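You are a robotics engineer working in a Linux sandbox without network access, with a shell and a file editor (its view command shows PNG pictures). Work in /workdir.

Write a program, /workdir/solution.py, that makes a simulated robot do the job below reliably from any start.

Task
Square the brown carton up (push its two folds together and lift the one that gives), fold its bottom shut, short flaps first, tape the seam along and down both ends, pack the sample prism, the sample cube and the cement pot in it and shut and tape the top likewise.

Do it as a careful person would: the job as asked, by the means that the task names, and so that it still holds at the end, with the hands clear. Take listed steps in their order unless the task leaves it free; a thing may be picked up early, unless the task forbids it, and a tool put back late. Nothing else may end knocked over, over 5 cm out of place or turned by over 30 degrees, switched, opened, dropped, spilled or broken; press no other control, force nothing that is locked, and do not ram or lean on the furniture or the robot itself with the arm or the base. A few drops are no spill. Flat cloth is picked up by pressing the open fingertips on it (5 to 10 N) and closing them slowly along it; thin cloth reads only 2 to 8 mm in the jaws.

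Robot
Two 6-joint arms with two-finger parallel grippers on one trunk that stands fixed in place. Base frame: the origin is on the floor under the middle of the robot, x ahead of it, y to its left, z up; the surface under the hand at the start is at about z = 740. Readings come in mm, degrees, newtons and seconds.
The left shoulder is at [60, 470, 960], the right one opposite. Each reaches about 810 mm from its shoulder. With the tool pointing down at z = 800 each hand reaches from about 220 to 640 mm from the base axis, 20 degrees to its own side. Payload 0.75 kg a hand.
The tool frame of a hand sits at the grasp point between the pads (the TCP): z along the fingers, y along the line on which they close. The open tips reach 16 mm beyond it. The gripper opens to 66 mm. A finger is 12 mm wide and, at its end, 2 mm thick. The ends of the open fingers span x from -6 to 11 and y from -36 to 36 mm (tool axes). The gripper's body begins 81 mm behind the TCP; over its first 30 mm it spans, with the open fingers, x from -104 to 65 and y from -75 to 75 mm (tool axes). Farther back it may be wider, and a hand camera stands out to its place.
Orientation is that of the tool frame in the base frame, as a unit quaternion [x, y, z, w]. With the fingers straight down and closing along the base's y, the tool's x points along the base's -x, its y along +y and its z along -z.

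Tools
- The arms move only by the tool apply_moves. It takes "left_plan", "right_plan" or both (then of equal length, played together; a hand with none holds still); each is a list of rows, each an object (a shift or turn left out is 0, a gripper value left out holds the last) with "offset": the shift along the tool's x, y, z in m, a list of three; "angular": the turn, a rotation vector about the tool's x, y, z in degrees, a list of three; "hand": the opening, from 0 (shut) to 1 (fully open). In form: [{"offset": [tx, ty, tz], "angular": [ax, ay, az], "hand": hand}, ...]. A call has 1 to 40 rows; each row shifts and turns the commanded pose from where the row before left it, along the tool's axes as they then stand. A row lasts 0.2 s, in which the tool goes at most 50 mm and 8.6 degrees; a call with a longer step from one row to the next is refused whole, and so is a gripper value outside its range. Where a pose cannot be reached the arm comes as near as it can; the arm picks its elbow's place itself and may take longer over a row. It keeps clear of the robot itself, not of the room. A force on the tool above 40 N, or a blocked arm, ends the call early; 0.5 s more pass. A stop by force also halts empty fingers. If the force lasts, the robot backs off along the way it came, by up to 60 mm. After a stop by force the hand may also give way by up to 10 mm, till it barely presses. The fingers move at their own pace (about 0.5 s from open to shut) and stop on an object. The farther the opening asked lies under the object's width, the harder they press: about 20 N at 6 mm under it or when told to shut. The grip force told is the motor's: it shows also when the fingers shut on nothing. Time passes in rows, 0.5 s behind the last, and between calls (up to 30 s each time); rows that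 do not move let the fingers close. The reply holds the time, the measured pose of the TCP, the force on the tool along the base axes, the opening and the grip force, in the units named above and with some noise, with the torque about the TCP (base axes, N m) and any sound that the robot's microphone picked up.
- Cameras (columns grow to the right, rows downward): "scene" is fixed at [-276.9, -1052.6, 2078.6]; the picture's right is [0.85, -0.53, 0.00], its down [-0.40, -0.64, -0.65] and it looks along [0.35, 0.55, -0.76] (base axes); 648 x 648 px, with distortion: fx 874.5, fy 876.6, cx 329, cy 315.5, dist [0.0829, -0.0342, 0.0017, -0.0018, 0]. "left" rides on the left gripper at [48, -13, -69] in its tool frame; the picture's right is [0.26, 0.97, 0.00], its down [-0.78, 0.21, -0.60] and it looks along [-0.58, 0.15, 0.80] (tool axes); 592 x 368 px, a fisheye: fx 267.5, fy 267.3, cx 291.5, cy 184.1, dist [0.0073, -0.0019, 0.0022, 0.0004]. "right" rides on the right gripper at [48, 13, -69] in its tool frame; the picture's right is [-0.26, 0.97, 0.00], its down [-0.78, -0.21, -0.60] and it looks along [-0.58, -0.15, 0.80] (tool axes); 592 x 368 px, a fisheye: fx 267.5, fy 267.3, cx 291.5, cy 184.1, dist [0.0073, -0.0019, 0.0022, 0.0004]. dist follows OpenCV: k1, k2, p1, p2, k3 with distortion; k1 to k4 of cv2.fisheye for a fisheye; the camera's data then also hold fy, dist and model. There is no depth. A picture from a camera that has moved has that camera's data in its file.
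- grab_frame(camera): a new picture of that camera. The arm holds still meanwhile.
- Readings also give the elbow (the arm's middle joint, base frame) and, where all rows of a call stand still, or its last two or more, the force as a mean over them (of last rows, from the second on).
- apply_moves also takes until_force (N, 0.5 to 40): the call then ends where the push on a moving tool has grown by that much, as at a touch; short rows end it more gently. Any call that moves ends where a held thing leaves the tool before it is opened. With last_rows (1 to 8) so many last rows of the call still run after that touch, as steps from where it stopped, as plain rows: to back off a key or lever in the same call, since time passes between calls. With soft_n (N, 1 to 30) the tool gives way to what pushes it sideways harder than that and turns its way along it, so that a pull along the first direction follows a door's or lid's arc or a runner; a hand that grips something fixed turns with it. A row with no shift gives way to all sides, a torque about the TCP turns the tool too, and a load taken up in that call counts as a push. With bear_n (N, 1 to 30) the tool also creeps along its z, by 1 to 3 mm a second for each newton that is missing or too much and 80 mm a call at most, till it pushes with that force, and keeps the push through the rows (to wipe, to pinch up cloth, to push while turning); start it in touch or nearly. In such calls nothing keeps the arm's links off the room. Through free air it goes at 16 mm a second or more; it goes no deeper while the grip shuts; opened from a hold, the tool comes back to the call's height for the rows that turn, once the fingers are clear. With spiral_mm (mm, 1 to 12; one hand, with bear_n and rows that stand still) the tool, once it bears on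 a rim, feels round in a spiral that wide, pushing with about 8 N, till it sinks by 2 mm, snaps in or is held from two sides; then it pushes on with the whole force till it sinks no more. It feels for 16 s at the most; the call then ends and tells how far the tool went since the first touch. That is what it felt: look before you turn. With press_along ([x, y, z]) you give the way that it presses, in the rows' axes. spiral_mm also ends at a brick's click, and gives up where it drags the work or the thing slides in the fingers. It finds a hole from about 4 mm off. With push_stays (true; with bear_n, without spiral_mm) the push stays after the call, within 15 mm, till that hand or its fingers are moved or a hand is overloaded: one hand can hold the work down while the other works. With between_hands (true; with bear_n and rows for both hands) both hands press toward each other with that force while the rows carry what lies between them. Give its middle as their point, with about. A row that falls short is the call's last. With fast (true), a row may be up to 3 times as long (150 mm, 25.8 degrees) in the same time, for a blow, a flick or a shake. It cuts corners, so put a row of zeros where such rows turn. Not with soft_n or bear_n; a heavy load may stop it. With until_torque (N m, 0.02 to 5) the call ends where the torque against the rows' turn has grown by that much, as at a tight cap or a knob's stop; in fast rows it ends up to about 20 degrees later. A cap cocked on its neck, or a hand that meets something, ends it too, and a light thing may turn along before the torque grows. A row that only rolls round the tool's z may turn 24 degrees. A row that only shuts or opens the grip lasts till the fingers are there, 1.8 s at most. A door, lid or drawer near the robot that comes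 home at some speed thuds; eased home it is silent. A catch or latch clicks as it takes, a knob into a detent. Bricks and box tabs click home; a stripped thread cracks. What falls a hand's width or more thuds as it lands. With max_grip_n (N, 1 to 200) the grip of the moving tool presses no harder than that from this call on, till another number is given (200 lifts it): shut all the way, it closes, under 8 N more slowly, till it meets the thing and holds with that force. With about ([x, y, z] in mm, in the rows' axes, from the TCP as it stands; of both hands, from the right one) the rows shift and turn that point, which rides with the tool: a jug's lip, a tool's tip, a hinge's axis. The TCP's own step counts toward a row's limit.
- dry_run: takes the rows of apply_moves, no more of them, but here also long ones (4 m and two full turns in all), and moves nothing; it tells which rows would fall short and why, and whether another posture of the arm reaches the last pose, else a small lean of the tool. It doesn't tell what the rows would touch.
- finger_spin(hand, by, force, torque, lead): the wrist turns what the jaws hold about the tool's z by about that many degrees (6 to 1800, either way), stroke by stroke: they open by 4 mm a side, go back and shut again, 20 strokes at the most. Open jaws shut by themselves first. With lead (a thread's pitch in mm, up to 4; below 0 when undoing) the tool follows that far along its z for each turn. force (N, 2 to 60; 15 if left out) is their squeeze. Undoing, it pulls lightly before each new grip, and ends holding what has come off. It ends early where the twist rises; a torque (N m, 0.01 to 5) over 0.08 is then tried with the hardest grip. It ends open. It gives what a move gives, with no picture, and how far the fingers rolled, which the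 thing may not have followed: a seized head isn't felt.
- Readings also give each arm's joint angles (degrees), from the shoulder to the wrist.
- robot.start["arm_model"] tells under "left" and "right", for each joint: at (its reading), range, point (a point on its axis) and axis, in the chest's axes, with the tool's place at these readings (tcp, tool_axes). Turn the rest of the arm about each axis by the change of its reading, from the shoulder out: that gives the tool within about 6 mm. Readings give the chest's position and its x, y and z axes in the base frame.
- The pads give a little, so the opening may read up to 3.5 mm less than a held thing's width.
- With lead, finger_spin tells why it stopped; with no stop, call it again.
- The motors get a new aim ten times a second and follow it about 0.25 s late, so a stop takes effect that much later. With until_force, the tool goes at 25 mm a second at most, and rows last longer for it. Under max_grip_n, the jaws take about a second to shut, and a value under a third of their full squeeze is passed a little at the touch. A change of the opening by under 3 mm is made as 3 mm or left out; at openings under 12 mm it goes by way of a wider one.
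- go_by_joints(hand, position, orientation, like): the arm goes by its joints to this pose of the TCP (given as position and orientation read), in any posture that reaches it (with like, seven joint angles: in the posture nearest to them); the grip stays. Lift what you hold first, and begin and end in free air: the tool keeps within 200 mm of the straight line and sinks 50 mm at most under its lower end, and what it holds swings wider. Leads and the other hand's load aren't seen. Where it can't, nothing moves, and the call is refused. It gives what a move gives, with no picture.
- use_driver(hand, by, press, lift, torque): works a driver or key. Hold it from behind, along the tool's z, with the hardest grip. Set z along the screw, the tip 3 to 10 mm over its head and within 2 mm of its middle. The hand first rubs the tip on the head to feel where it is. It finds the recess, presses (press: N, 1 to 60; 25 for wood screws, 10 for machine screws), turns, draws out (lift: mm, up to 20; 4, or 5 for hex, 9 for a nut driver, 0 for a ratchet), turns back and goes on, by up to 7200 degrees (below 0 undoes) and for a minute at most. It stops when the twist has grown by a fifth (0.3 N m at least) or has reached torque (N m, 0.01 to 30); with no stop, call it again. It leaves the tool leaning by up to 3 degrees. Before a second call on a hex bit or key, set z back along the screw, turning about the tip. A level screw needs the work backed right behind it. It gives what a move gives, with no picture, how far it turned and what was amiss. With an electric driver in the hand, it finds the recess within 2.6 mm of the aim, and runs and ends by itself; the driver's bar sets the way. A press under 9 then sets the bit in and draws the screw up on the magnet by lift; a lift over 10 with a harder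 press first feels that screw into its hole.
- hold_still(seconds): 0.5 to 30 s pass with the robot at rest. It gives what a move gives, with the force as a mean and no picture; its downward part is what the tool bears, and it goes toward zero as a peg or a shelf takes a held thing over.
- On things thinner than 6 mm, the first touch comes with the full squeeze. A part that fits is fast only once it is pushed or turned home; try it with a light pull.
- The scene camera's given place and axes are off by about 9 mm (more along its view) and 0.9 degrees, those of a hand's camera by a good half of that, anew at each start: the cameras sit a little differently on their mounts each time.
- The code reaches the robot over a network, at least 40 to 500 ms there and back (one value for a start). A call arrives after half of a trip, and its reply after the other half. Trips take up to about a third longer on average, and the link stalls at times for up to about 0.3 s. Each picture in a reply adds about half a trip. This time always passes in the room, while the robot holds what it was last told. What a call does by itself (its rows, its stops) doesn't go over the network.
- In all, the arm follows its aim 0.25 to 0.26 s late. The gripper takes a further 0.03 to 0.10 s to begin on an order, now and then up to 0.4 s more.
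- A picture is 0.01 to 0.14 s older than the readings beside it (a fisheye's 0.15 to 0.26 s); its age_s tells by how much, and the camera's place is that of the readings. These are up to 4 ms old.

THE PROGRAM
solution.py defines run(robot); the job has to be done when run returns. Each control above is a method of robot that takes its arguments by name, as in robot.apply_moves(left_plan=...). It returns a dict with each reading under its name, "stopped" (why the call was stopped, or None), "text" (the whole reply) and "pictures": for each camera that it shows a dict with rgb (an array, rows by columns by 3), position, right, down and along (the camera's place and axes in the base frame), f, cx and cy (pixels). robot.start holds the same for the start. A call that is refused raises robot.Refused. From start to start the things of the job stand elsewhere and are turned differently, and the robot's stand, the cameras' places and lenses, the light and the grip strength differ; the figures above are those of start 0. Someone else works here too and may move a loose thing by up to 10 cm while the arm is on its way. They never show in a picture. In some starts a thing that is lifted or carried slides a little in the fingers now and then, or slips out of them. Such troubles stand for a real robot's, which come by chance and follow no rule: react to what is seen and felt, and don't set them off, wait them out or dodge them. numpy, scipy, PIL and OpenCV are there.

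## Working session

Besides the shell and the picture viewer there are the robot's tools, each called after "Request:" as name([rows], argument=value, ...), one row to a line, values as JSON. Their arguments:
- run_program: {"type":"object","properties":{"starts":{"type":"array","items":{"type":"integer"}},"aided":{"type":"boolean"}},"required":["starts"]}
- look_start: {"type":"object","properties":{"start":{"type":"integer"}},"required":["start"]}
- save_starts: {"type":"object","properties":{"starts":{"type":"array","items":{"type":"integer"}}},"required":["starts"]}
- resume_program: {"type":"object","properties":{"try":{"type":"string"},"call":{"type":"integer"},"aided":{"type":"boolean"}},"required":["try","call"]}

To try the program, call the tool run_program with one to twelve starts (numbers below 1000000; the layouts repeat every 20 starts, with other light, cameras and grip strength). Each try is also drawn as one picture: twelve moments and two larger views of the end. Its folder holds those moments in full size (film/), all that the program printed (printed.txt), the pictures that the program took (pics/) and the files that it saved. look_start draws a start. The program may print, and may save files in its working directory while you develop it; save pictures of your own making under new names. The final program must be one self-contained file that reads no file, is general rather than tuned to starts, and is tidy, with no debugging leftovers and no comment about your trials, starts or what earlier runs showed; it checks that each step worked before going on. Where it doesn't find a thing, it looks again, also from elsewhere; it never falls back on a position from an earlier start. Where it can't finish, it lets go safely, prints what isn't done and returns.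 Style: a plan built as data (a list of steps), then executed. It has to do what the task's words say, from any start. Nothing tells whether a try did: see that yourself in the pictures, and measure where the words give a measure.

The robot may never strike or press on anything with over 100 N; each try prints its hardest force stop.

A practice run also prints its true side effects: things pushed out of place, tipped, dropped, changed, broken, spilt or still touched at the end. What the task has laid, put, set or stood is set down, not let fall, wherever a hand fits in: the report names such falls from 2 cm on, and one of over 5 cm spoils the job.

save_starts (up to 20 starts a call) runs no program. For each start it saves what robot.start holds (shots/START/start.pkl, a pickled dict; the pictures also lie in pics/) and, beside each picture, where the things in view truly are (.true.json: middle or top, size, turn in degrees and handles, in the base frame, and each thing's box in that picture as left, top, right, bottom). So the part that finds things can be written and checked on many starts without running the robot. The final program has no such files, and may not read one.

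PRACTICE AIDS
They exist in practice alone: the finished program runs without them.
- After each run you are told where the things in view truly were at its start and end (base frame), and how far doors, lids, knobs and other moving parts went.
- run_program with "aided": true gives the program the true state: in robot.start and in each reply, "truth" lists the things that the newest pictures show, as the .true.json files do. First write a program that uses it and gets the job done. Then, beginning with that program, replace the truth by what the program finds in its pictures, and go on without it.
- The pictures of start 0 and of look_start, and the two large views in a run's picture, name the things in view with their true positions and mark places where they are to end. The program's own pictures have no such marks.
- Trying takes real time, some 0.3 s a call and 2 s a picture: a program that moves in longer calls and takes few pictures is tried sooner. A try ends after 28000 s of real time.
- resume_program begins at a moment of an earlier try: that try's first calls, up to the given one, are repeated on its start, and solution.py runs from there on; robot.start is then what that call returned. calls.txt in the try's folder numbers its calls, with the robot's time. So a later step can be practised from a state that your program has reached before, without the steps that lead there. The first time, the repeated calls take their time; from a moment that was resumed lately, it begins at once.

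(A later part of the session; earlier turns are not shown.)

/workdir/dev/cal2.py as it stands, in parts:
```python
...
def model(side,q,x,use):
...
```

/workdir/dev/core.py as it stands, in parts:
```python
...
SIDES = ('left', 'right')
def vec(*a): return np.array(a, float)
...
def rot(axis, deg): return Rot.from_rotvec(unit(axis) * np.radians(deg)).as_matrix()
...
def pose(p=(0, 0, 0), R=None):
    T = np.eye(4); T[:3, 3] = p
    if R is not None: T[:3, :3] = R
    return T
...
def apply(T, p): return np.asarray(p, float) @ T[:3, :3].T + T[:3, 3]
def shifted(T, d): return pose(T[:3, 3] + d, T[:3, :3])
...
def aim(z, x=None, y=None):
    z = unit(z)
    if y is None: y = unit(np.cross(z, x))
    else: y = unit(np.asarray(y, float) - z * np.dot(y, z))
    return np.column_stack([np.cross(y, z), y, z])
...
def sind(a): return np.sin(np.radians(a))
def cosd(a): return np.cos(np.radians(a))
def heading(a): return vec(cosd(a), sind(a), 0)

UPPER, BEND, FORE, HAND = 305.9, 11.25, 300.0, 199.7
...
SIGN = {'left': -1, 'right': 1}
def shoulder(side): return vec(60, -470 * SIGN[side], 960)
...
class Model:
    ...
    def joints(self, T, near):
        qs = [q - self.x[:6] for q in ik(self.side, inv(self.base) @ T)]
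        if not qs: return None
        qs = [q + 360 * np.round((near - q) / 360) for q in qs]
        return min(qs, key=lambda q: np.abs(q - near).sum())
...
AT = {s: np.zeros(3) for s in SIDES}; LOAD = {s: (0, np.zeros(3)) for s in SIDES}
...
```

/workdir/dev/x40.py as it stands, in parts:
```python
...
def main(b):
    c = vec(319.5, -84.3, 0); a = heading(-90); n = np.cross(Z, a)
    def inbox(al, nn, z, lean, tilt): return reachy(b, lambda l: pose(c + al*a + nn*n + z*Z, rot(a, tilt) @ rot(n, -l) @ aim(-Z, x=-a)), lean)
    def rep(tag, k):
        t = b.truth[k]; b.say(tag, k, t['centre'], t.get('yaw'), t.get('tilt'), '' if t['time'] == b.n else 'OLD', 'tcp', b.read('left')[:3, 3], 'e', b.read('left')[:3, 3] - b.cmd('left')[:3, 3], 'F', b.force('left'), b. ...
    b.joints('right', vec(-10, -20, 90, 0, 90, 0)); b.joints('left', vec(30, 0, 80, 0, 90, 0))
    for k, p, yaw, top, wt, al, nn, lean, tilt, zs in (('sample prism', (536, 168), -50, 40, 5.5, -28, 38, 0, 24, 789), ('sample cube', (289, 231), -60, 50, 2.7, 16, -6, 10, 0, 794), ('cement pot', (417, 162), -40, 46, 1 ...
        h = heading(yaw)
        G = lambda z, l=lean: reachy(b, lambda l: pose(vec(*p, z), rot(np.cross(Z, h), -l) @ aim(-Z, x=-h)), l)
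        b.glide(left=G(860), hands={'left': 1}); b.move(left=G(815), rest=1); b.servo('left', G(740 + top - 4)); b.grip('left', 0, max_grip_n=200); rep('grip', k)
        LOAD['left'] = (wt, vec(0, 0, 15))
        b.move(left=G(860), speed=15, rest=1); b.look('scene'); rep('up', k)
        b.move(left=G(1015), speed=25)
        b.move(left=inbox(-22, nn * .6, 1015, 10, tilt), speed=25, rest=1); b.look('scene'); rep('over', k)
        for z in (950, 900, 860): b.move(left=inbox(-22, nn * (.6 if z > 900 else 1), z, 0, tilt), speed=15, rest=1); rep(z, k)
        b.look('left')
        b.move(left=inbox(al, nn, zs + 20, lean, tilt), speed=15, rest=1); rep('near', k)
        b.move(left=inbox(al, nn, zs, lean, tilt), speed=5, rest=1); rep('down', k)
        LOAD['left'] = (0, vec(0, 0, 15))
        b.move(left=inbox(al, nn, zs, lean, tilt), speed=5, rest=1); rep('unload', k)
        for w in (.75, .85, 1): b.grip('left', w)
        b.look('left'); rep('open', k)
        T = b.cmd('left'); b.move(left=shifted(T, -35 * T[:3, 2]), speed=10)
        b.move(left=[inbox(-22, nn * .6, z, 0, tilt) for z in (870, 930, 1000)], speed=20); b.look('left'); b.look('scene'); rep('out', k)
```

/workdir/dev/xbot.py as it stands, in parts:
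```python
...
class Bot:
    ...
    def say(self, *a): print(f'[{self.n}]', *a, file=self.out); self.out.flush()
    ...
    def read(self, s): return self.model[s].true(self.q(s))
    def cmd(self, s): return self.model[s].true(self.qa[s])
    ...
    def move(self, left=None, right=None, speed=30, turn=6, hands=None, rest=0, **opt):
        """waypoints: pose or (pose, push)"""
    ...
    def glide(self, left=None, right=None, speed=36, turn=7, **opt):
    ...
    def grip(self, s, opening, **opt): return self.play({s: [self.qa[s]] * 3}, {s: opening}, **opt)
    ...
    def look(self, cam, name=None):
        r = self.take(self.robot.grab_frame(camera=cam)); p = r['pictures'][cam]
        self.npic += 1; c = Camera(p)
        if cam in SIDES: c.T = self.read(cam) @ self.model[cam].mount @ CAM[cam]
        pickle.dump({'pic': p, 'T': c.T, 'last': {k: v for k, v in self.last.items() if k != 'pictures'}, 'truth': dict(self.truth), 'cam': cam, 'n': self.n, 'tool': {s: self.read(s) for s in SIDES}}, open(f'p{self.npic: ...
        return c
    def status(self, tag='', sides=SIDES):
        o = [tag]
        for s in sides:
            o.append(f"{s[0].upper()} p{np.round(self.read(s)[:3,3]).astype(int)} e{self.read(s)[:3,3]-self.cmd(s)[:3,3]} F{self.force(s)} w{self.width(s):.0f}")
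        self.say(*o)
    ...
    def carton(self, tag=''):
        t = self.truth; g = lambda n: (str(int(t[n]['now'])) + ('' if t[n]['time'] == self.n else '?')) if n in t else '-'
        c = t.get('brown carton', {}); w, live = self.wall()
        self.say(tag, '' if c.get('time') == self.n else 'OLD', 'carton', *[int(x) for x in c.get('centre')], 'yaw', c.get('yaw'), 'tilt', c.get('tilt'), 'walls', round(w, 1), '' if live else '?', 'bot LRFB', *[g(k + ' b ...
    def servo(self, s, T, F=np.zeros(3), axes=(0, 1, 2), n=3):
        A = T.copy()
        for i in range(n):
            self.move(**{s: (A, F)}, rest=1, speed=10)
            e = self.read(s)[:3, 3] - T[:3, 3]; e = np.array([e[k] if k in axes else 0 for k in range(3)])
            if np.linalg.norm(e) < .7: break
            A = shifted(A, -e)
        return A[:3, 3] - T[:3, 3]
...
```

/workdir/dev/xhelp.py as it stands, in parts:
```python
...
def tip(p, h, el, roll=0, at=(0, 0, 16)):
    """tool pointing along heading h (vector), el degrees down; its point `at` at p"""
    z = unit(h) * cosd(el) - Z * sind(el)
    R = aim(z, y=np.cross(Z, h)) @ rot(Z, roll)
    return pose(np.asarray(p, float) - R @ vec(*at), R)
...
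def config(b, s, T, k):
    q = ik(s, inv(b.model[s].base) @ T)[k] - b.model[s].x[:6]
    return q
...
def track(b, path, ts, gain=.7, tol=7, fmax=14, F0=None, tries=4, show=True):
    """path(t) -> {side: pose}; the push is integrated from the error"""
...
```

```bash
cd /workdir
python3 - <<'E'
s = open('/workdir/dev/x40.py').read()
s = s.replace("    b.joints('right', vec(-10, -20, 90, 0, 90, 0)); b.joints('left', vec(30, 0, 80, 0, 90, 0))\n", "")
s = s.replace("        b.glide(left=G(860), hands={'left': 1}); b.move(left=G(815), rest=1); b.servo('left', G(740 + top - 4)); b.grip('left', 0, max_grip_n=200); rep('grip', k)\n        LOAD['left'] = (wt, vec(0, 0, 15))\n        b.move(left=G(860), speed=15, rest=1); b.look('scene'); rep('up', k)\n        b.move(left=G(1015), speed=25)\n",
"""        if 'prism' not in k: b.glide(left=G(1000)); b.move(left=G(815), rest=1); b.servo('left', G(740 + top - 4)); b.grip('left', 0, max_grip_n=200); rep('grip', k)
        LOAD['left'] = (wt, vec(0, 0, 15))
        T = b.cmd('left'); b.move(left=shifted(T, (1020 - T[2, 3]) * Z), speed=20)
""")
open('/workdir/dev/x42.py','w').write(s)
E
dev/go x42.py 60 263
```

```text
runs/060_start14 call 263
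```

Request:
resume_program(try="runs/060_start14", call=263, aided=true)

```text
start 14: the program ran to its end; ended at 530 s after 65 calls; force stops 0; side effects: none; picture: runs/061_start14/film.png
truly, at the start (base frame, mm): brown carton middle [400.0, -165.0, 742.0], turned -90.0 degrees; sample prism middle [536.0, 168.0, 760.0], turned -50.0 degrees; brown carton inside top [350.0, -165.0, 828.0], turned -90.0 degrees; sample cube middle [318.0, 72.0, 765.0], turned -53.0 degrees; cement pot middle [417.0, 162.0, 763.0], turned 175.0 degrees; brown carton back wall middle [400.0, -335.0, 752.0], turned to 178.0 degrees (shut 90.0, open 0.0); brown carton right wall middle [400.0, -370.0, 745.0], turned to 2.0 degrees (shut 90.0, open 0.0); brown carton back top flap middle [499.0, -335.0, 752.0], turned to 0.0 degrees (shut 90.0, open 0.0); brown carton back bottom flap middle [301.0, -335.0, 752.0], turned to 0.0 degrees (shut 90.0, open 0.0); brown carton right top flap middle [495.0, -370.0, 745.0], turned to -0.0 degrees (shut 90.0, open 0.0); brown carton right bottom flap middle [305.0, -370.0, 745.0], turned to -0.0 degrees (shut 90.0, open 0.0); brown carton left wall middle [400.0, -130.0, 749.0], turned to 2.0 degrees (shut 90.0, open 0.0); brown carton front top flap middle [499.0, -165.0, 742.0], turned to 0.0 degrees (shut 90.0, open 0.0); brown carton front bottom flap middle [301.0, -165.0, 742.0], turned to 0.0 degrees (shut 90.0, open 0.0); brown carton left top flap middle [495.0, -130.0, 749.0], turned to 0.0 degrees (shut 90.0, open 0.0); brown carton left bottom flap middle [305.0, -130.0, 749.0], turned to 0.0 degrees (shut 90.0, open 0.0)
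truly, at the end (base frame, mm): brown carton middle [408.0, -85.0, 797.0], turned -90.0 degrees; sample prism middle [376.0, -59.0, 767.0], turned -89.0 degrees; brown carton inside top [321.0, -86.0, 748.0], turned -90.0 degrees; sample cube middle [315.0, -104.0, 770.0], turned -90.0 degrees; cement pot middle [317.0, -42.0, 773.0], turned 178.0 degrees; brown carton back top flap middle [234.0, -93.0, 896.0], turned to -0.9 degrees (shut 90.0, open 0.0); brown carton front top flap middle [407.0, -85.0, 896.0], turned to 1.2 degrees (shut 90.0, open 0.0); brown carton left top flap middle [320.0, 32.0, 892.0], turned to 0.9 degrees (shut 90.0, open 0.0); brown carton right top flap middle [322.0, -211.0, 892.0], turned to -0.0 degrees (shut 90.0, open 0.0); brown carton back wall middle [235.0, -93.0, 797.0], turned to 92.1 degrees (shut 90.0, open 0.0); brown carton left wall middle [320.0, 33.0, 797.0], turned to 87.9 degrees (shut 90.0, open 0.0); brown carton right wall middle [322.0, -211.0, 797.0], turned to 87.9 degrees (shut 90.0, open 0.0); brown carton left bottom flap middle [322.0, -10.0, 745.0], turned to 89.7 degrees (shut 90.0, open 0.0); brown carton back bottom flap middle [278.0, -92.0, 742.0], turned to 90.0 degrees (shut 90.0, open 0.0); brown carton front bottom flap middle [365.0, -86.0, 742.0], turned to 90.0 degrees (shut 90.0, open 0.0); brown carton right bottom flap middle [321.0, -168.0, 745.0], turned to 89.7 degrees (shut 90.0, open 0.0)
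truly, parts that move: brown carton back wall turns from 90 (shut) to 0 (open) degrees: 178 at the start, 92 to 178 on the way, 92.1 at the end; brown carton right wall turns from 90 (shut) to 0 (open) degrees: 2 at the start, 2 to 88 on the way, 87.9 at the end; brown carton back top flap turns from 90 (shut) to 0 (open) degrees: 0 at the start, -0.9 to 0 on the way, -0.9 at the end; brown carton back bottom flap turns from 90 (shut) to 0 (open) degrees: 0 at the start, 0 to 90.2 on the way, 90 at the end; brown carton right top flap turns from 90 (shut) to 0 (open) degrees: -0 at the start, -0 to -0 on the way, -0 at the end; brown carton right bottom flap turns from 90 (shut) to 0 (open) degrees: -0 at the start, -0 to 89.9 on the way, 89.7 at the end; brown carton left wall turns from 90 (shut) to 0 (open) degrees: 2 at the start, 2 to 88 on the way, 87.9 at the end; brown carton front top flap turns from 90 (shut) to 0 (open) degrees: 0 at the start, 0 to 1.2 on the way, 1.2 at the end
```

```bash
cd /workdir; dev/lg | grep -v ' carton ' | cut -c1-150; dev/lg | grep ' carton ' | cut -c1-120 | uniq -f1
```

```text
[266] over sample prism [344.0, -67.0, 1006.0] -94.0 26  tcp [ 338.9  -63.  1016.6] e [-3.4 -0.7  1.6] F [-3.3  9.4 -7.6] 39.6
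[267] 950 sample prism [348.0, -63.0, 941.0] -90.0 24  tcp [342.6 -61.7 953.1] e [0.3 0.6 3.1] F [-3.2  8.5 -6.4] 39.6
[268] 900 sample prism [364.0, -64.0, 891.0] -90.0 24  tcp [359.1 -62.1 903. ] e [1.6 0.2 3. ] F [-0.7 -0.5 -3.4] 39.6
[269] 860 sample prism [365.0, -63.0, 852.0] -90.0 24  tcp [360.  -61.8 863.7] e [2.5 0.5 3.7] F [-0.1 -1.2 -3.1] 39.6
[271] near sample prism [363.0, -59.0, 802.0] -90.0 24  tcp [358.7 -57.6 814.1] e [ 1.2 -1.3  5.1] F [-0.1 -1.8 -3.5] 39.6
[272] down sample prism [362.0, -56.0, 778.0] -90.0 24  tcp [357.9 -54.4 790. ] e [0.4 1.9 1. ] F [-0.9  2.7 -3.8] 39.6
[273] unload sample prism [362.0, -55.0, 774.0] -90.0 24  tcp [357.1 -53.8 785.8] e [-0.4  2.5 -3.2] F [ 0.2 -1.3  1.4] 39.6
[277] open sample prism [369.0, -54.0, 767.0] -89.0 0  tcp [359.2 -52.7 785.9] e [ 1.7  3.6 -3.1] F [-1.1  3.   0.6] 66.0
[281] out sample prism [369.0, -54.0, 767.0] -89.0 0  tcp [342.4 -62.2 997.7] e [ 0.1  0.1 -2.3] F [ 0.3 -1.4 -2.6] 66.0
[286] grip sample cube [289.0, 231.0, 765.0] -60.0 0  tcp [289.4 230.5 785.7] e [ 0.6 -1.6  1.9] F [-0.4  0.   6.5] 49.5
[289] over sample cube [315.0, -64.0, 996.0] -90.0 7  tcp [ 314.9  -62.4 1017.8] e [-1.  -0.1  2.8] F [-4.2  7.8 -5.9] 49.5
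[290] 950 sample cube [316.0, -62.0, 932.0] -90.0 0  tcp [316.8 -62.  952.8] e [0.9 0.3 2.8] F [ 0.3 -0.4 -1. ] 49.5
[291] 900 sample cube [312.0, -58.0, 880.0] -90.0 5  tcp [313.2 -60.7 901.3] e [-0.3  1.6  1.3] F [-3.8  8.4 -4.1] 49.5
[292] 860 sample cube [314.0, -58.0, 840.0] -90.0 8  tcp [314.3 -62.2 861.1] e [0.8 0.1 1.1] F [-3.6  9.4 -3.5] 49.5
[294] near sample cube [313.0, -98.0, 794.0] -90.0 0  tcp [314.2 -98.7 815.2] e [0.7 1.6 1.2] F [-3.5  8.3 -2. ] 49.5
[295] down sample cube [313.0, -100.0, 774.0] -90.0 1  tcp [ 314.1 -100.1  794.9] e [0.6 0.2 0.9] F [ 0.2 -0.9 -0.8] 49.5
[296] unload sample cube [313.0, -99.0, 772.0] -90.0 1  tcp [313.9 -99.7 793.2] e [ 0.4  0.6 -0.8] F [-3.   8.7  0.8] 49.5
[300] open sample cube [313.0, -98.0, 770.0] -90.0 4  tcp [ 311.2 -101.   791.5] e [-2.3 -0.7 -2.5] F [-1.2  3.4  0.6] 65.6
[304] out sample cube [313.0, -98.0, 770.0] -90.0 4  tcp [314.2 -61.7 997. ] e [-1.7  0.6 -3. ] F [ 0.8 -1.3 -2.6] 65.6
[310] grip cement pot [417.0, 162.0, 763.0] 175.0 0  tcp [416.7 161.7 780.8] e [1.4 1.4 0.8] F [-0.4  0.6  2.5] 51.3
[313] over cement pot [315.0, -68.0, 998.0] 127.0 18  tcp [ 315.   -60.9 1014.4] e [-2.1  1.4 -0.6] F [-4.   7.5 -3.6] 51.3
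[314] 950 cement pot [317.0, -66.0, 935.0] 126.0 10  tcp [317.  -62.5 952.5] e [-0.1 -0.2  2.5] F [-0.5  2.3 -0.5] 51.3
[315] 900 cement pot [316.0, -64.0, 884.0] 125.0 5  tcp [316.2 -61.5 901.6] e [0.7 0.8 1.6] F [-3.3  5.  -2. ] 51.3
[316] 860 cement pot [315.0, -62.0, 844.0] 125.0 2  tcp [315.6 -60.9 862.1] e [0.1 1.4 2.1] F [-3.1  7.4 -0.8] 51.3
[318] near cement pot [312.0, -52.0, 814.0] 125.0 7  tcp [313.  -49.  831.4] e [-2.5 -8.7 21.4] F [-0.4 -4.4  8.7] 51.0
[319] down cement pot [320.0, -47.0, 788.0] 147.0 60  tcp [321.3 -38.7 796.3] e [5.8 1.6 6.3] F [0.5 2.1 2.9] 50.6
[320] unload cement pot [319.0, -46.0, 786.0] 148.0 61  tcp [320.4 -37.6 792.8] e [4.9 2.7 2.8] F [-3.3  7.8  4.6] 50.4
[324] open cement pot [317.0, -42.0, 773.0] 178.0 88  tcp [315.7 -38.7 788.8] e [ 0.2  1.6 -1.2] F [-2.1  4.3  0.5] 66.0
[328] out cement pot [317.0, -42.0, 773.0] 178.0 88  tcp [316.  -64.4 999.1] e [-1.1 -2.1 -0.9] F [ 2.6 -5.1  0.7] 66.0
[266]   carton 406 -82 797 yaw -90.0 tilt 90 walls 88.0  bot LRFB 89? 89 90 90 top 0 0 1 0
[271]   carton 406 -82 797 yaw -90.0 tilt 90 walls 88.0  bot LRFB 89 89 90 90 top 0 0 1 0
[294]   carton 406 -82 797 yaw -90.0 tilt 90 walls 88.0  bot LRFB 89 89 90? 90 top 0 0 1 0
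[300]   carton 406 -82 797 yaw -90.0 tilt 90 walls 88.0  bot LRFB 89 89 90 90 top 0 0 1 0
[319]   carton 408 -85 797 yaw -90.0 tilt 90 walls 88.0  bot LRFB 89 89 90 90 top 0 0 1 0
[324]   carton 408 -85 797 yaw -90.0 tilt 90 walls 87.9  bot LRFB 89 89 90? 90 top 0 0 1 0
[328]   carton 408 -85 797 yaw -90.0 tilt 90 walls 87.9  bot LRFB 89 89 90 90 top 0 0 1 0
```

```bash
cd /workdir; cat dev/x19.py; echo ----; cat dev/x21.py; echo ----; cat dev/x25.py; echo; grep -n "" runs/038_start14/log.txt | cut -c1-150 | head -50
```

```text
START = 14
def main(b):
    c = vec(364, -106, 881.5); a = heading(-87); n = heading(-2.8 + 1.5)
    def S(s, phi, rho=60, el=None):
        o = SIGN[s] * a; p = c + 120*o + 52*Z + rho * (cosd(phi)*Z - sind(phi)*o) + 4 * (cosd(phi)*o + sind(phi)*Z)
        return tip(p, -o, 35 + phi * 35 / 135, at=(0, 0, 16))
    for s in SIDES: b.joints(s, config(b, s, shifted(S(s, 0), 40*SIGN[s]*a), 0))
    b.say(b.qa)
    b.move(left=S('left', -10), right=S('right', -10), hands={'left': 0, 'right': 0}, rest=2); b.look('scene'); b.status()
    for phi in (0, 15, 30, 45, 60, 75, 90, 105, 120, 130):
        b.move(left=S('left', phi), right=S('right', phi), rest=2, speed=8); b.status(phi); b.carton()
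        if phi in (90, 130): b.look('scene'); b.look('left')
    for phi in (110, 90, 70, 50):
        b.move(left=S('left', phi), right=S('right', phi), rest=2, speed=8); b.status(phi); b.carton()
    b.move(**{s: shifted(S(s, 0), 60*Z + 60*SIGN[s]*a) for s in SIDES}); b.look('scene'); b.carton(); b.say(boxtruth(b, 0))
----
START = 14
def main(b):
    c = vec(361.5, -104, 881.5); a = heading(-87.3)
    def S(s, phi, rho=60, el=None):
        o = SIGN[s] * a; p = c + 120*o + 52*Z + rho * (cosd(phi)*Z - sind(phi)*o) + 4 * (cosd(phi)*o + sind(phi)*Z)
        return tip(p, -o, 35 + phi * 35 / 135 + max(0, phi - 130) * .3, at=(0, 0, 16))
    b.look('scene')
    for phi in (136, 142, 148, 154, 160):
        b.move(left=S('left', phi), right=S('right', phi), rest=2, speed=8); b.status(phi); b.carton()
        if max(abs(b.force(s)[2]) for s in SIDES) > 12: break
    b.look('scene'); b.look('left')
    for phi in (130, 110, 90, 70, 50):
        b.move(left=S('left', phi), right=S('right', phi), rest=2, speed=8); b.status(phi); b.carton()
    b.move(**{s: shifted(S(s, 0), 60*Z + 60*SIGN[s]*a) for s in SIDES}); b.look('scene'); b.carton(); b.say(boxtruth(b, 0))
----
START = 14
def main(b):
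    c = vec(367, -106.5, 881.5); a = heading(-88); n = heading(2)
    def pt(o, phi, rho, al): return c + al*a + 85*o + 55.5*Z + rho * (cosd(phi)*Z - sind(phi)*o) + 5 * (cosd(phi)*o + sind(phi)*Z)
    L = lambda p, el: tip(p, heading(-42), el, roll=90, at=(2.5, 0, 16)); R = lambda p: tip(p, heading(110), 50, roll=0, at=(0, 0, 16))
    l = lambda phi, rho=66: L(pt(-n, phi, rho, 70), 33 + max(phi, 0) / 90 * 12); r = lambda phi, rho=60: R(pt(n, phi, rho, 95))
    b.move(**{s: shifted(b.cmd(s), 40*Z) for s in SIDES})
    b.glide(left=config(b, 'left', shifted(l(0), -50*n + 70*Z - 60*a), 0), right=config(b, 'right', shifted(r(0), 50*n + 70*Z + 60*a), 0))
    b.move(left=shifted(l(0), -50*n + 20*Z)); b.look('scene')
    path = lambda phi: {'left': l(phi), 'right': r(phi)}
    track(b, path, [-15], tol=3, tries=1)
    track(b, path, [0, 8, 16, 24, 32, 40, 50, 60, 70, 80, 88], show=False, gain=.5); b.carton()
    b.move(right=(r(90), -9*Z), left=(l(88), -4*Z), rest=1); b.status(); b.carton()
    b.move(left=(l(84, 66), -3*Z), speed=5); b.move(left=(l(85, 96), -3*Z), speed=5, rest=1); b.status(); b.carton()
    b.move(left=(l(90, 96), -12*Z), speed=5, rest=2); b.status('press'); b.carton()
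    b.move(right=shifted(r(90), 30*Z), speed=8); b.move(right=shifted(r(90), 100*Z + 100*a)); b.look('scene'); b.status('alone'); b.carton()
    G = pose((414, -606, 740), rot(Z, 10)); gx = G[:3, 0]
    T = tip(apply(G, (-76, -17, 39)), gx, 90, at=(2, 0, 0))
    b.glide(right=shifted(T, 200*Z)); b.grip('right', 1); b.move(right=T, rest=2); b.status('at', ['right'])
    b.grip('right', 0, max_grip_n=12); b.wait(1); b.look('scene')
    b.mem['hold'] = inv(b.read('right')) @ G
    b.move(right=(shifted(T, 270*Z), 4*Z), speed=10, rest=2)
    b.move(right=(turned(b.cmd('right'), G[:3, 1], -8), 4*Z), speed=10, turn=2, rest=4)
    b.grip('right', 0, max_grip_n=200); b.wait(1); b.look('right'); truehold(b); b.status()

1:[83] -15 L e[ 0.6 -0.3  1.8] F[0. 0. 0.] R e[ 1.2 -1.7 -1.2] F[0. 0. 0.]
2:[83]   carton 280 -109 881 yaw -88.0 tilt 90 walls 89.0  bot LRFB 92 93 -1 -1 top 0 0 1 0
3:[106]   carton 290 -80 884 yaw -99.0 tilt 90 walls 87.7  bot LRFB 92 93 85 90 top 1 0 2 0
4:[107]  L p[ 344 -168  954] e[ 4.   3.3 -1.4] F[-1.   7.6  3.7] w0 R p[ 398 -209  959] e[-0.3  0.8  4.2] F[ 0.4  0.  12.4] w0
5:[107]   carton 291 -79 883 yaw -99.0 tilt 90 walls 87.7  bot LRFB 92 93 87 90 top 1 0 1 0
6:[109]  L p[ 355 -176  960] e[-14.   -5.3  -1.6] F[-4.4  7.8  1.4] w0 R p[ 400 -209  959] e[1.2 0.8 4.5] F[ 1.4  1.6 13.2] w0
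7:[109]   carton 292 -79 883 yaw -99.0 tilt 90 walls 87.8  bot LRFB 92 93 84 90 top 1 0 1 0
8:[110] press L p[ 357 -174  950] e[-13.6  -4.1  -3.1] F[-4.1  5.8 12.7] w0 R p[ 400 -209  959] e[1.  1.7 4.6] F[ 2.2  1.8 12.5] w0
9:[110]   carton 292 -78 882 yaw -99.0 tilt 90 walls 87.7  bot LRFB 92 93 90 90 top 1 0 1 0
10:[113] alone L p[ 360 -173  950] e[-10.6  -3.1  -3. ] F[-2.8  2.6 12.7] w0 R p[ 403 -310 1053] e[ 0.7 -0.  -1.7] F[ 0.7 -0.2 -2.4] w0
11:[113]   carton 295 -77 881 yaw -99.0 tilt 90 walls 87.7  bot LRFB 92 93 90 90 top 1 0 0 2
12:[116] at R p[ 344 -638  780] e[-0.1 -2.7  1.5] F[ 0.6 -0.5  1.4] w66
13:[124] hold: handle at [-0.2 -0.1 -0.2] pivot -3.5 in plane -0.3 roller [ 395.5 -664.9  820. ] F [ 4.3 -2.4 -2.4] 
14:[124]  L p[ 360 -173  950] e[-10.6  -3.   -3.7] F[-1.9  1.  12.9] w0 R p[ 344 -637 1049] e[-0.3 -1.3 -0.2] F[ 4.3 -2.4 -2.4] w22
```

```bash
cd /workdir; cat > dev/x43.py <<'E'
START = 14
def reachy(b, f, lean=0):
    while True:
        T = f(lean)
        if np.linalg.norm(T[:3, 3] - HAND * T[:3, 2] - apply(b.model['left'].base, shoulder('left'))) < 594: return T
        lean += 1
def shut(b, c, a, over=160):
    """c: middle of the walls"""
    n = np.cross(Z, a)
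    def S(s, phi, rho=60):
        o = SIGN[s] * a; p = c + 120*o + 52*Z + rho * (cosd(phi)*Z - sind(phi)*o) + 4 * (cosd(phi)*o + sind(phi)*Z)
        if s == 'left': return tip(p - 38 * n, -o, 40, at=(2.5, 0, 16))
        return tip(p, -o, 35 + phi * 35 / 135 + max(0, phi - 130) * .3, at=(0, 0, 16))
    b.glide(**{s: config(b, s, shifted(S(s, 0), 40*SIGN[s]*a + 90*Z), 0) for s in SIDES}, hands={s: 0 for s in SIDES})
    b.move(**{s: shifted(S(s, 0), 30*SIGN[s]*a) for s in SIDES})
    track(b, lambda phi: {s: S(s, phi) for s in SIDES}, [-10, 0, 15, 30, 45, 60, 75, 90], show=False, gain=.5); b.status('90'); b.carton()
    b.move(left=(S('left', 92), -3.5*Z), right=[(S('right', phi), b.push['right']) for phi in (105, 120, 135, 148, over)], speed=8, rest=1); b.status('over'); b.carton(); b.look('scene')
    b.move(right=[S('right', phi) for phi in (130, 110, 90, 70, 50)], speed=12)
    def pt(o, phi, rho, al): return c + al*a + 85*o + 55.5*Z + rho * (cosd(phi)*Z - sind(phi)*o) + 5 * (cosd(phi)*o + sind(phi)*Z)
    L = lambda p, el: tip(p, rot(Z, 70) @ a, el, roll=90, at=(2.5, 0, 16)); R = lambda p: tip(p, rot(Z, 210) @ a, 50, roll=0, at=(0, 0, 16))
    l = lambda phi, rho=66: L(pt(-n, phi, rho, 15), 33 + max(phi, 0) / 90 * 12); r = lambda phi, rho=62: R(pt(n, phi, rho, 48))
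    b.move(right=[shifted(S('right', 50), 80*Z + 30*a), shifted(r(0), 35*n + 70*Z + 30*a), shifted(r(0), 25*n)], speed=25); b.look('scene'); b.status('ready'); b.carton()
    track(b, lambda phi: {'right': r(phi)}, [-10, 0, 10, 20, 30, 45, 60, 75, 88], show=False, gain=.5); b.status('far'); b.carton()
    b.move(right=(r(90), -9*Z), rest=1); b.status(); b.carton(); b.look('scene')
    T = b.cmd('left'); b.move(left=[shifted(T, 15 * Z), shifted(T, 130*Z - 60*a)], speed=15); b.carton()
    b.move(left=[shifted(l(0), -35*n + 100*Z - 30*a), shifted(l(0), -25*n)], speed=25); b.look('scene'); b.carton()
    track(b, lambda phi: {'left': l(phi)}, [-10, 0, 10, 20, 30, 45, 60, 75, 86], show=False, gain=.5); b.status('near'); b.carton()
    b.move(left=(l(84, 66), -3*Z), speed=5); b.move(left=(l(85, 96), -3*Z + 2*n), speed=5, rest=1); b.status(); b.carton()
    b.move(left=(l(90, 96), -12*Z), speed=5, rest=2); b.status('press'); b.carton()
    b.move(right=shifted(r(90), 30*Z), speed=8); b.move(right=shifted(r(90), 100*Z + 100*a)); b.look('scene'); b.status('alone'); b.carton()
def main(b):
    c = vec(319.5, -84.3, 0); a = heading(-90); n = np.cross(Z, a)
    def inbox(al, nn, z, lean, tilt): return reachy(b, lambda l: pose(c + al*a + nn*n + z*Z, rot(a, tilt) @ rot(n, -l) @ aim(-Z, x=-a)), lean)
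    LOAD['left'] = (1, vec(0, 0, 15))
    T = b.cmd('left'); b.move(left=shifted(T, (1020 - T[2, 3]) * Z), speed=20)
    b.move(left=[inbox(-44, -4, z, 0, 0) for z in (1015, 950, 900, 860, 810)], speed=20, rest=1)
    b.move(left=inbox(-44, -4, 789, 0, 0), speed=5, rest=1); b.status('down', ['left'])
    LOAD['left'] = (0, vec(0, 0, 15))
    b.grip('left', 1); b.look('left')
    b.move(left=[inbox(-44, -4, z, 0, 0) for z in (830, 870, 930, 1000)], speed=20); b.look('left'); b.look('scene'); b.say(b.truth['cement pot'])
    shut(b, c + 799 * Z, a)
E
dev/go x43.py 61 310
```

```text
runs/061_start14 call 310
```

Request:
resume_program(try="runs/061_start14", call=310, aided=true)

```text
start 14: the program ran to its end; ended at 600 s after 75 calls; force stops 0; side effects: sp carton front top is still touched; sp carton back top is still touched; picture: runs/062_start14/film.png
truly, at the start (base frame, mm): brown carton middle [400.0, -165.0, 742.0], turned -90.0 degrees; sample prism middle [536.0, 168.0, 760.0], turned -50.0 degrees; brown carton inside top [350.0, -165.0, 828.0], turned -90.0 degrees; sample cube middle [318.0, 72.0, 765.0], turned -53.0 degrees; cement pot middle [417.0, 162.0, 763.0], turned 175.0 degrees; brown carton back wall middle [400.0, -335.0, 752.0], turned to 178.0 degrees (shut 90.0, open 0.0); brown carton right wall middle [400.0, -370.0, 745.0], turned to 2.0 degrees (shut 90.0, open 0.0); brown carton back top flap middle [499.0, -335.0, 752.0], turned to 0.0 degrees (shut 90.0, open 0.0); brown carton back bottom flap middle [301.0, -335.0, 752.0], turned to 0.0 degrees (shut 90.0, open 0.0); brown carton right top flap middle [495.0, -370.0, 745.0], turned to -0.0 degrees (shut 90.0, open 0.0); brown carton right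 bottom flap middle [305.0, -370.0, 745.0], turned to -0.0 degrees (shut 90.0, open 0.0); brown carton left wall middle [400.0, -130.0, 749.0], turned to 2.0 degrees (shut 90.0, open 0.0); brown carton front top flap middle [499.0, -165.0, 742.0], turned to 0.0 degrees (shut 90.0, open 0.0); brown carton front bottom flap middle [301.0, -165.0, 742.0], turned to 0.0 degrees (shut 90.0, open 0.0); brown carton left top flap middle [495.0, -130.0, 749.0], turned to 0.0 degrees (shut 90.0, open 0.0); brown carton left bottom flap middle [305.0, -130.0, 749.0], turned to 0.0 degrees (shut 90.0, open 0.0)
truly, at the end (base frame, mm): brown carton middle [399.0, -85.0, 797.0], turned -92.0 degrees; sample prism middle [368.0, -57.0, 767.0], turned -90.0 degrees; brown carton inside top [312.0, -82.0, 748.0], turned -92.0 degrees; sample cube middle [305.0, -98.0, 770.0], turned -92.0 degrees; cement pot middle [310.0, -42.0, 770.0], turned 123.0 degrees; brown carton front top flap middle [356.0, -83.0, 853.0], turned to 90.3 degrees (shut 90.0, open 0.0); brown carton back top flap middle [268.0, -86.0, 858.0], turned to 83.1 degrees (shut 90.0, open 0.0); brown carton right top flap middle [308.0, -163.0, 849.0], turned to 90.0 degrees (shut 90.0, open 0.0); brown carton left top flap middle [316.0, -6.0, 849.0], turned to 90.0 degrees (shut 90.0, open 0.0); brown carton back wall middle [225.0, -85.0, 797.0], turned to 92.1 degrees (shut 90.0, open 0.0); brown carton front bottom flap middle [356.0, -83.0, 742.0], turned to 90.0 degrees (shut 90.0, open 0.0); brown carton right wall middle [308.0, -207.0, 797.0], turned to 87.9 degrees (shut 90.0, open 0.0); brown carton back bottom flap middle [269.0, -86.0, 742.0], turned to 90.0 degrees (shut 90.0, open 0.0); brown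 carton right bottom flap middle [308.0, -163.0, 745.0], turned to 89.7 degrees (shut 90.0, open 0.0); brown carton left wall middle [316.0, 37.0, 797.0], turned to 87.9 degrees (shut 90.0, open 0.0); brown carton left bottom flap middle [316.0, -6.0, 745.0], turned to 89.7 degrees (shut 90.0, open 0.0)
truly, parts that move: brown carton back wall turns from 90 (shut) to 0 (open) degrees: 178 at the start, 92 to 178 on the way, 92.1 at the end; brown carton right wall turns from 90 (shut) to 0 (open) degrees: 2 at the start, 2 to 88 on the way, 87.9 at the end; brown carton back top flap turns from 90 (shut) to 0 (open) degrees: 0 at the start, -1.6 to 83.1 on the way, 83.1 at the end; brown carton back bottom flap turns from 90 (shut) to 0 (open) degrees: 0 at the start, 0 to 90.2 on the way, 90 at the end; brown carton right top flap turns from 90 (shut) to 0 (open) degrees: -0 at the start, -0 to 157.3 on the way, 90 at the end; brown carton right bottom flap turns from 90 (shut) to 0 (open) degrees: -0 at the start, -0 to 89.9 on the way, 89.7 at the end; brown carton left wall turns from 90 (shut) to 0 (open) degrees: 2 at the start, 2 to 88 on the way, 87.9 at the end; brown carton front top flap turns from 90 (shut) to 0 (open) degrees: 0 at the start, 0 to 90.3 on the way, 90.3 at the end
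```

```bash
cd /workdir; dev/lg | cut -c1-170; python3 dev/show.py 62 2-8 x0.7 c4
```

```text
[313] down L p[316 -41 791] e[ 0.2 -0.7  2.3] F[ 0.3 -1.1  1.1] w51
[318] {'name': 'cement pot', 'centre': [315.0, -42.0, 770.0], 'size': [54.0, 54.0, 46.0], 'yaw': 125.0, 'tilt': 0, 'foot_top_z': [747.0, 793.0], 'time': 318}
[330] 90 L p[278 -18 871] e[-3.8 -4.   3.4] F[-1.5  2.8  5.3] w0 R p[ 318 -150  870] e[-1.1  2.6  1. ] F[ 0.  -0.2  3.2] w0
[330]   carton 406 -81 797 yaw -90.0 tilt 90 walls 87.9  bot LRFB 89 89 90 90 top 87 91 1 -1
[331] over L p[280 -14 866] e[-1.9 -0.2  0.5] F[-0.6  0.7  3. ] w0 R p[ 313 -173  813] e[-6.1  8.   1.3] F[-2.6 -0.7  1.3] w0
[331]   carton 406 -81 797 yaw -90.0 tilt 90 walls 87.9  bot LRFB 89 89 90 90 top 92 157 1 -1
[335] ready L p[280 -14 864] e[-1.7  0.1 -0.6] F[-0.3  0.2  4.2] w0 R p[ 440 -142  930] e[ 0.6 -0.8  0.8] F[ 1.  -0.3  1.5] w0
[335]   carton 406 -81 797 yaw -90.0 tilt 90 walls 87.9  bot LRFB 89 89 90 90 top 93 83 1 -1
[351] far L p[280 -12 863] e[-1.3  1.3 -2.3] F[0.  0.6 2.9] w0 R p[ 340 -136  874] e[-7.6  5.1  0. ] F[-1.4  0.   6.8] w0
[351]   carton 400 -85 797 yaw -92.0 tilt 90 walls 87.9  bot LRFB 89 89 90 90 top 95 90 90 0
[352]  L p[280 -12 863] e[-1.3  1.3 -2.3] F[-0.2  1.1  3. ] w0 R p[ 341 -136  874] e[-6.8  4.8  2.4] F[-1.6  1.6 13.2] w0
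[352]   carton 400 -85 797 yaw -92.0 tilt 90 walls 87.9  bot LRFB 89 89 90 90 top 95 90 90 0
[354]   carton 400 -85 797 yaw -92.0 tilt 90 walls 87.9  bot LRFB 89 89 90 90 top 90 90 90 0
[356]   carton 400 -85 797 yaw -92.0 tilt 90 walls 87.9  bot LRFB 89 89 90 90 top 90 90 90 0
[379] near L p[ 248 -113  872] e[-40.4 -15.4  -2.9] F[-4.4 -0.8  5.8] w0 R p[ 340 -136  874] e[-7.2  4.9  2.4] F[-3.5  2.1 12.4] w0
[379]   carton 399 -85 797 yaw -92.0 tilt 90 walls 87.9  bot LRFB 89 89 90 90 top 90 90 90 80
[381]  L p[325 -93 879] e[ 6.7  4.8 -0.2] F[-1.4  5.3  3.6] w0 R p[ 340 -136  874] e[-7.2  4.9  2.4] F[-3.1  0.4 14.8] w0
[381]   carton 399 -85 797 yaw -92.0 tilt 90 walls 87.9  bot LRFB 89 89 90 90 top 90 90 90 74
[382] press L p[328 -90 866] e[ 9.1  8.  -4.5] F[ 3.3 -0.6  9.6] w0 R p[ 340 -136  874] e[-7.2  4.9  2.4] F[-3.3  0.9 14.3] w0
[382]   carton 399 -85 797 yaw -92.0 tilt 90 walls 87.9  bot LRFB 89 89 90 90 top 90 90 90 83
[385] alone L p[328 -90 866] e[ 9.3  8.1 -5. ] F[ 3.1  1.8 10.5] w0 R p[ 349 -242  970] e[ 1.1 -0.4 -2.1] F[ 3.4  1.8 -0.7] w0
[385]   carton 399 -85 797 yaw -92.0 tilt 90 walls 87.9  bot LRFB 89 89 90 90 top 90 90 90 83
```

View /workdir/tmp/s.png

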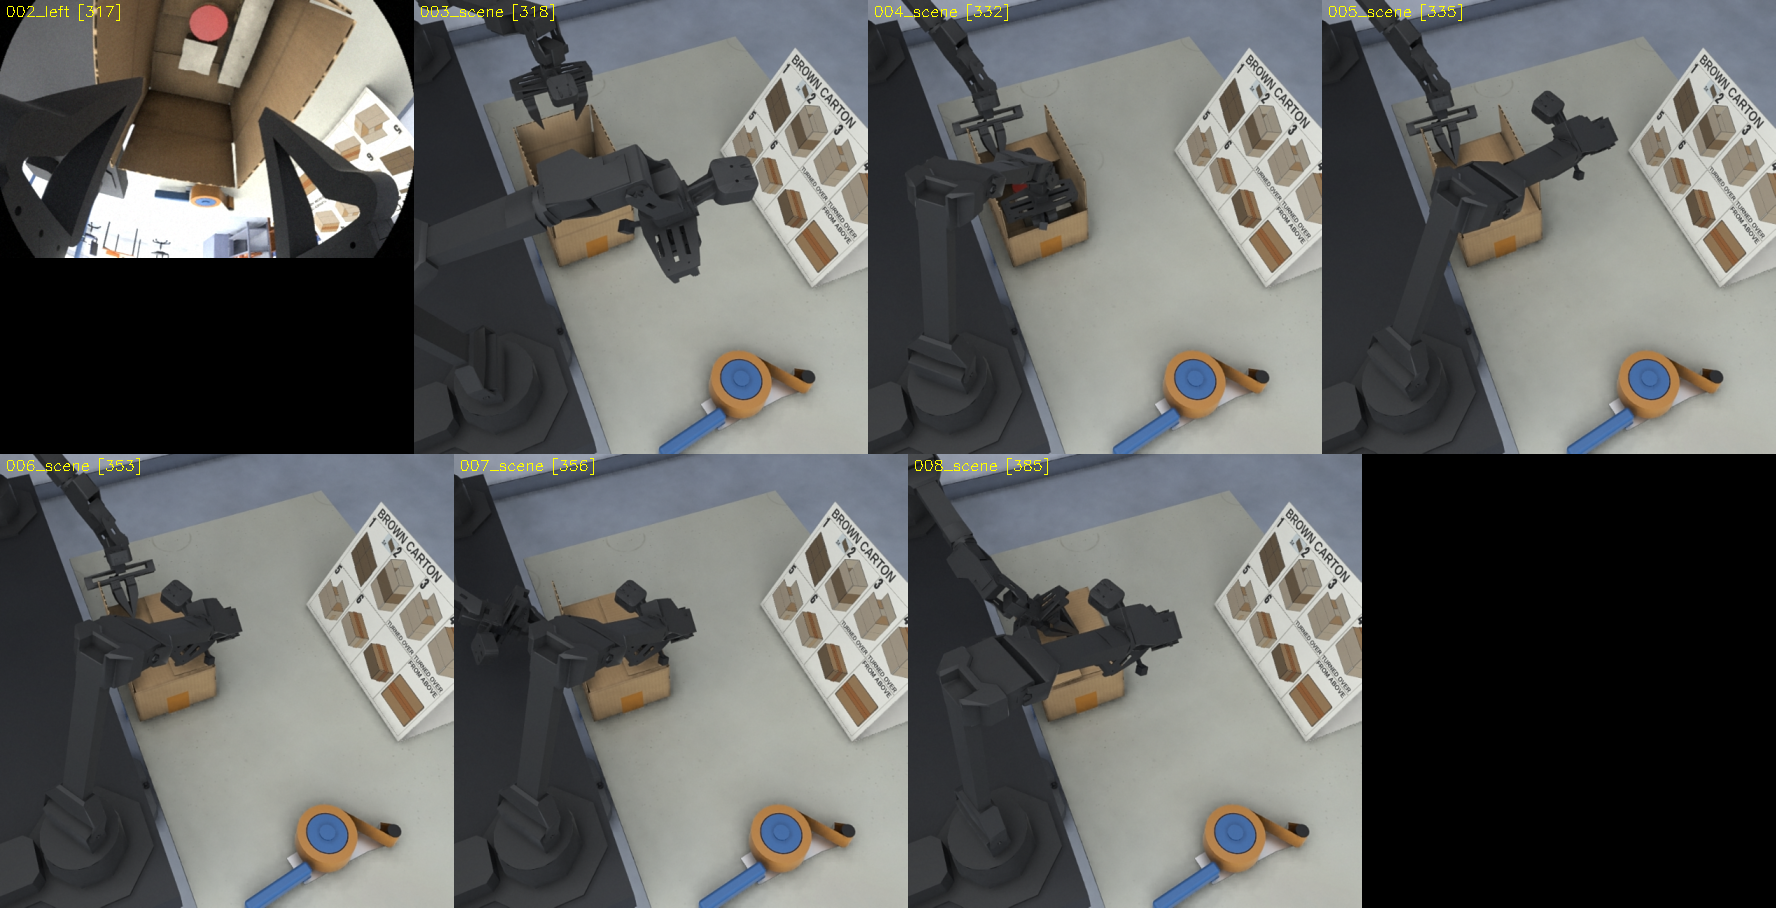

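```bash
cd /workdir
cat dev/vis0.py; echo ------; cat dev/cal4.py; echo -----; cat dev/calib.py; grep -l "view(" dev/x*.py
```

```text
from scipy import ndimage as ndi
DIM = dict(L=240.0, W=170.0, t=3.5, hl=55.5, hs=52.0, fl=86.3, fs=86.0, gl=2.5, gs=2.5)
WALLS = ('front', 'right', 'back', 'left')
def panels(shear, flaps=None, D=DIM):
    """Boxes (centre, axes, half sizes) in the carton's frame."""
    L, W, t = D['L'], D['W'], D['t']
    e = vec(cosd(shear), 0, sind(shear)); a = vec(-L / 2, 0, t / 2); b = vec(L / 2, 0, t / 2)
    corners = [a, b, b + W * e, a + W * e]
    C, A, H = [], [], []
    for i, w in enumerate(WALLS):
        p, q = corners[i], corners[(i + 1) % 4]; d = unit(q - p); n = np.cross(d, Y); size = np.linalg.norm(q - p)
        long = i % 2 == 0; h = D['hl'] if long else D['hs']; f = D['fl'] if long else D['fs']; g = D['gl'] if long else D['gs']
        c = (p + q) / 2 - n * t / 2
        C.append(c); A.append(np.column_stack([d, Y, n])); H.append((size / 2, h, t / 2))
        for k, end in ((-1, 'bottom'), (1, 'top')):
            ang = (flaps or {}).get(f'{w} {end}', 0.0)
            v = k * Y * cosd(ang) + n * sind(ang)
            C.append(c + k * h * Y + v * f / 2); A.append(np.column_stack([d, v, np.cross(d, v)])); H.append((size / 2 - g, f / 2, t / 2))
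    return np.array(C), np.array(A), np.array(H)
def cast(boxes, o, d):
    C, A, H = boxes
    lo = np.einsum('bij,bi->bj', A, o - C)[:, None, :]; ld = np.einsum('bij,ni->bnj', A, d)
    ld = np.where(np.abs(ld) < 1e-9, 1e-9, ld)
    t1 = (-H[:, None] - lo) / ld; t2 = (H[:, None] - lo) / ld
    near = np.minimum(t1, t2); tn = near.max(2); tf = np.maximum(t1, t2).min(2)
    tn = np.where((tn <= tf) & (tn > 0), tn, np.inf)
    return tn.min(0), tn.argmin(0)
def edge_samples(boxes, step=8.0):
    idx, loc, tan = [], [], []
    for b, h in enumerate(boxes[2]):
        for ax in (0, 1):
            n = max(2, int(2 * h[ax] / step)); s = (np.arange(n) + 0.5) / n * 2 - 1
            for u in (-1, 1):
                for w in (-1, 1):
                    P = np.zeros((n, 3)); P[:, ax] = s; P[:, 1 - ax] = u; P[:, 2] = w
                    idx += [b] * n; loc.append(P); tan += [ax] * n
    return np.array(idx), np.vstack(loc), np.array(tan)
def place(boxes, idx, loc): return boxes[0][idx] + np.einsum('nij,nj->ni', boxes[1][idx], loc * boxes[2][idx])
def sample(img, uv): return ndi.map_coordinates(img, [uv[..., 1], uv[..., 0]], order=1, mode='nearest')
def outline(cam, Tc, boxes, S, px=1.0):
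    """Samples on the silhouette: indices, pixel places, outward normals."""
    idx, loc, tan = S; P = place(boxes, idx, loc)
    uv = cam.project(P, Tc); t = cam.project(P + boxes[1][idx, :, tan], Tc) - uv
    t /= np.linalg.norm(t, axis=1, keepdims=True) + 1e-9; n = np.column_stack([-t[:, 1], t[:, 0]])
    h, w = cam.rgb.shape[:2]
    k = np.where((uv[:, 0] > 3) & (uv[:, 0] < w - 4) & (uv[:, 1] > 3) & (uv[:, 1] < h - 4) & (apply(inv(Tc), P)[:, 2] > 10))[0]
    def free(d): return np.isinf(cast(boxes, Tc[:3, 3], cam.local_rays(uv[k] + d * n[k]) @ Tc[:3, :3].T)[0])
    a, b = free(0.15) & free(4), free(-0.15) & free(-4)
    a2, b2 = free(2), free(-2)
    a &= ~b2; b &= ~a2
    n[k[b]] *= -1; k = k[a ^ b]
    return k, uv[k], n[k]
def features(cam):
    f = cv2.GaussianBlur(cam.rgb.astype(np.float32), (0, 0), 0.6)
    s = f.sum(2); return (f[..., 0] - f[..., 2]) / (s + 20), s / 3
def search(brown, grey, uv, n, reach):
    s = np.arange(-reach - 3, reach + 3.01, 0.5); P = uv[:, None] + s[None, :, None] * n[:, None]
    B = sample(brown, P); G = sample(grey, P)
    g = B[:, :-6] - B[:, 6:]; sc = s[3:-3]
    dark = ndi.minimum_filter1d(G, 14, axis=1)[:, 3:-3]
    g = np.where(dark > 45, g, 0) * (1 - 0.3 * np.abs(sc) / reach)
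    j = np.clip(g.argmax(1), 1, len(sc) - 2); r = np.arange(len(j))
    a, b, c = g[r, j - 1], g[r, j], g[r, j + 1]
    off = sc[j] + 0.5 * np.clip((a - c) / (2 * (a - 2 * b + c) - 1e-9), -1, 1)
    return off, (b > 0.07) & (a > 0) & (c > 0)
def nudge(T, x): return T @ pose(x[:3], from_rotvec(x[3:6]))
def fit_camera(cam, Tc, boxes):
    S = edge_samples(boxes); brown, grey = features(cam)
    for reach in (35, 30, 20, 12, 8, 4, 3, 3):
        k, uv, n = outline(cam, Tc, boxes, S); off, ok = search(brown, grey, uv, n, reach)
        k, uv, n, off = k[ok], uv[ok], n[ok], off[ok]; P = place(boxes, S[0][k], S[1][k]); tgt = uv + n * off[:, None]
        w = vec(1, 1, 1, 1, 1, 1) * (0.5 if reach > 10 else 0.02)
        r = least_squares(lambda x: np.r_[((cam.project(P, nudge(Tc, x)) - tgt) * n).sum(1), x * w], np.zeros(6), loss='cauchy', f_scale=max(0.5, reach / 6))
        Tc = nudge(Tc, r.x)
    return Tc, k, tgt, n, r.fun[:-6]
------
import glob,sys
for f in ('core','xhelp','vis0'): exec(open(f'/workdir/dev/{f}.py').read())
np.set_printoptions(precision=2, suppress=True, linewidth=200)
out={}
for d in sorted(glob.glob('/workdir/runs/004_*')):
    D=pickle.load(open(d+'/cal.pkl','rb')); st=int(d.split('start')[1]); out[st]={}
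    for side in SIDES:
        E=[e for e in D if e['side']==side and np.sqrt(np.mean(np.minimum(e['res']**2,4)))<0.35]
        Q=np.array([np.delete(e['last'][side+'_joint angles'],2) for e in E]); M=np.array([inv(fk(side,q))@Camera(e['pic']).T for q,e in zip(Q,E)])
        if side=='left': print('mount',M.mean(0)[:3].tolist(),M[:,:3,3].std(0))
        boxes=panels(2.2); S=edge_samples(boxes); cam=Camera(E[0]['pic'])
        I=np.concatenate([[i]*len(e['k']) for i,e in enumerate(E)])
        P=np.vstack([apply(e['C'],place(boxes,S[0][e['k']],S[1][e['k']])) for e in E]); tgt=np.vstack([e['tgt'] for e in E]); n=np.vstack([e['n'] for e in E])
        def res(x):
            m=Model(side,x); T=m.true(Q)@m.mount@M
            L=np.einsum('nji,nj->ni',T[I,:3,:3],P-T[I,:3,3])
            return np.r_[((cam.lens(L)-tgt)*n).sum(1),x/np.array([2,2,2,5,2,2,4,4,4,.5,.5,.5,4,4,4,.5,.5,.5])]
        r=least_squares(res,np.zeros(18),loss='soft_l1',f_scale=0.5)
        print(st,side,'px',np.sqrt(np.mean(np.minimum(r.fun[:-18]**2,9))),r.x[:6],r.x[6:12],r.x[12:])
        out[st][side]=np.round(r.x,3).tolist()
open('/workdir/dev/calib.py','w').write('CALIB = '+repr(out)+'\n')
-----
CALIB = {14: {'left': [-1.272, -0.235, 0.016, 4.075, 0.72, 0.658, 2.329, 1.892, -2.23, -0.168, -0.064, 0.05, -0.733, 0.451, -1.541, -0.241, 0.144, -0.035], 'right': [-1.724, -0.201, -0.156, 5.302, -1.213, -0.294, -6.979, -4.226, 0.172, 0.39, 0.026, -0.055, 4.457, 0.1, 0.767, -0.077, 0.23, -0.018]}, 16: {'left': [-0.927, -0.098, 0.135, 3.292, -1.699, -0.478, -4.125, 1.031, -1.391, -0.287, -0.028, 0.043, 7.64, 5.056, -2.602, -0.634, -0.396, 0.026], 'right': [1.781, 0.384, -0.389, -5.958, -0.083, -1.019, -3.216, 4.749, 2.179, -0.302, -0.098, 0.056, -1.886, 3.883, 8.609, -0.704, 0.383, -0.045]}}
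dev/x10.py
dev/x12.py
dev/x27.py
dev/x32.py
dev/x33.py
dev/x34.py
dev/x35.py
dev/x9.py
dev/xhelp.py
```

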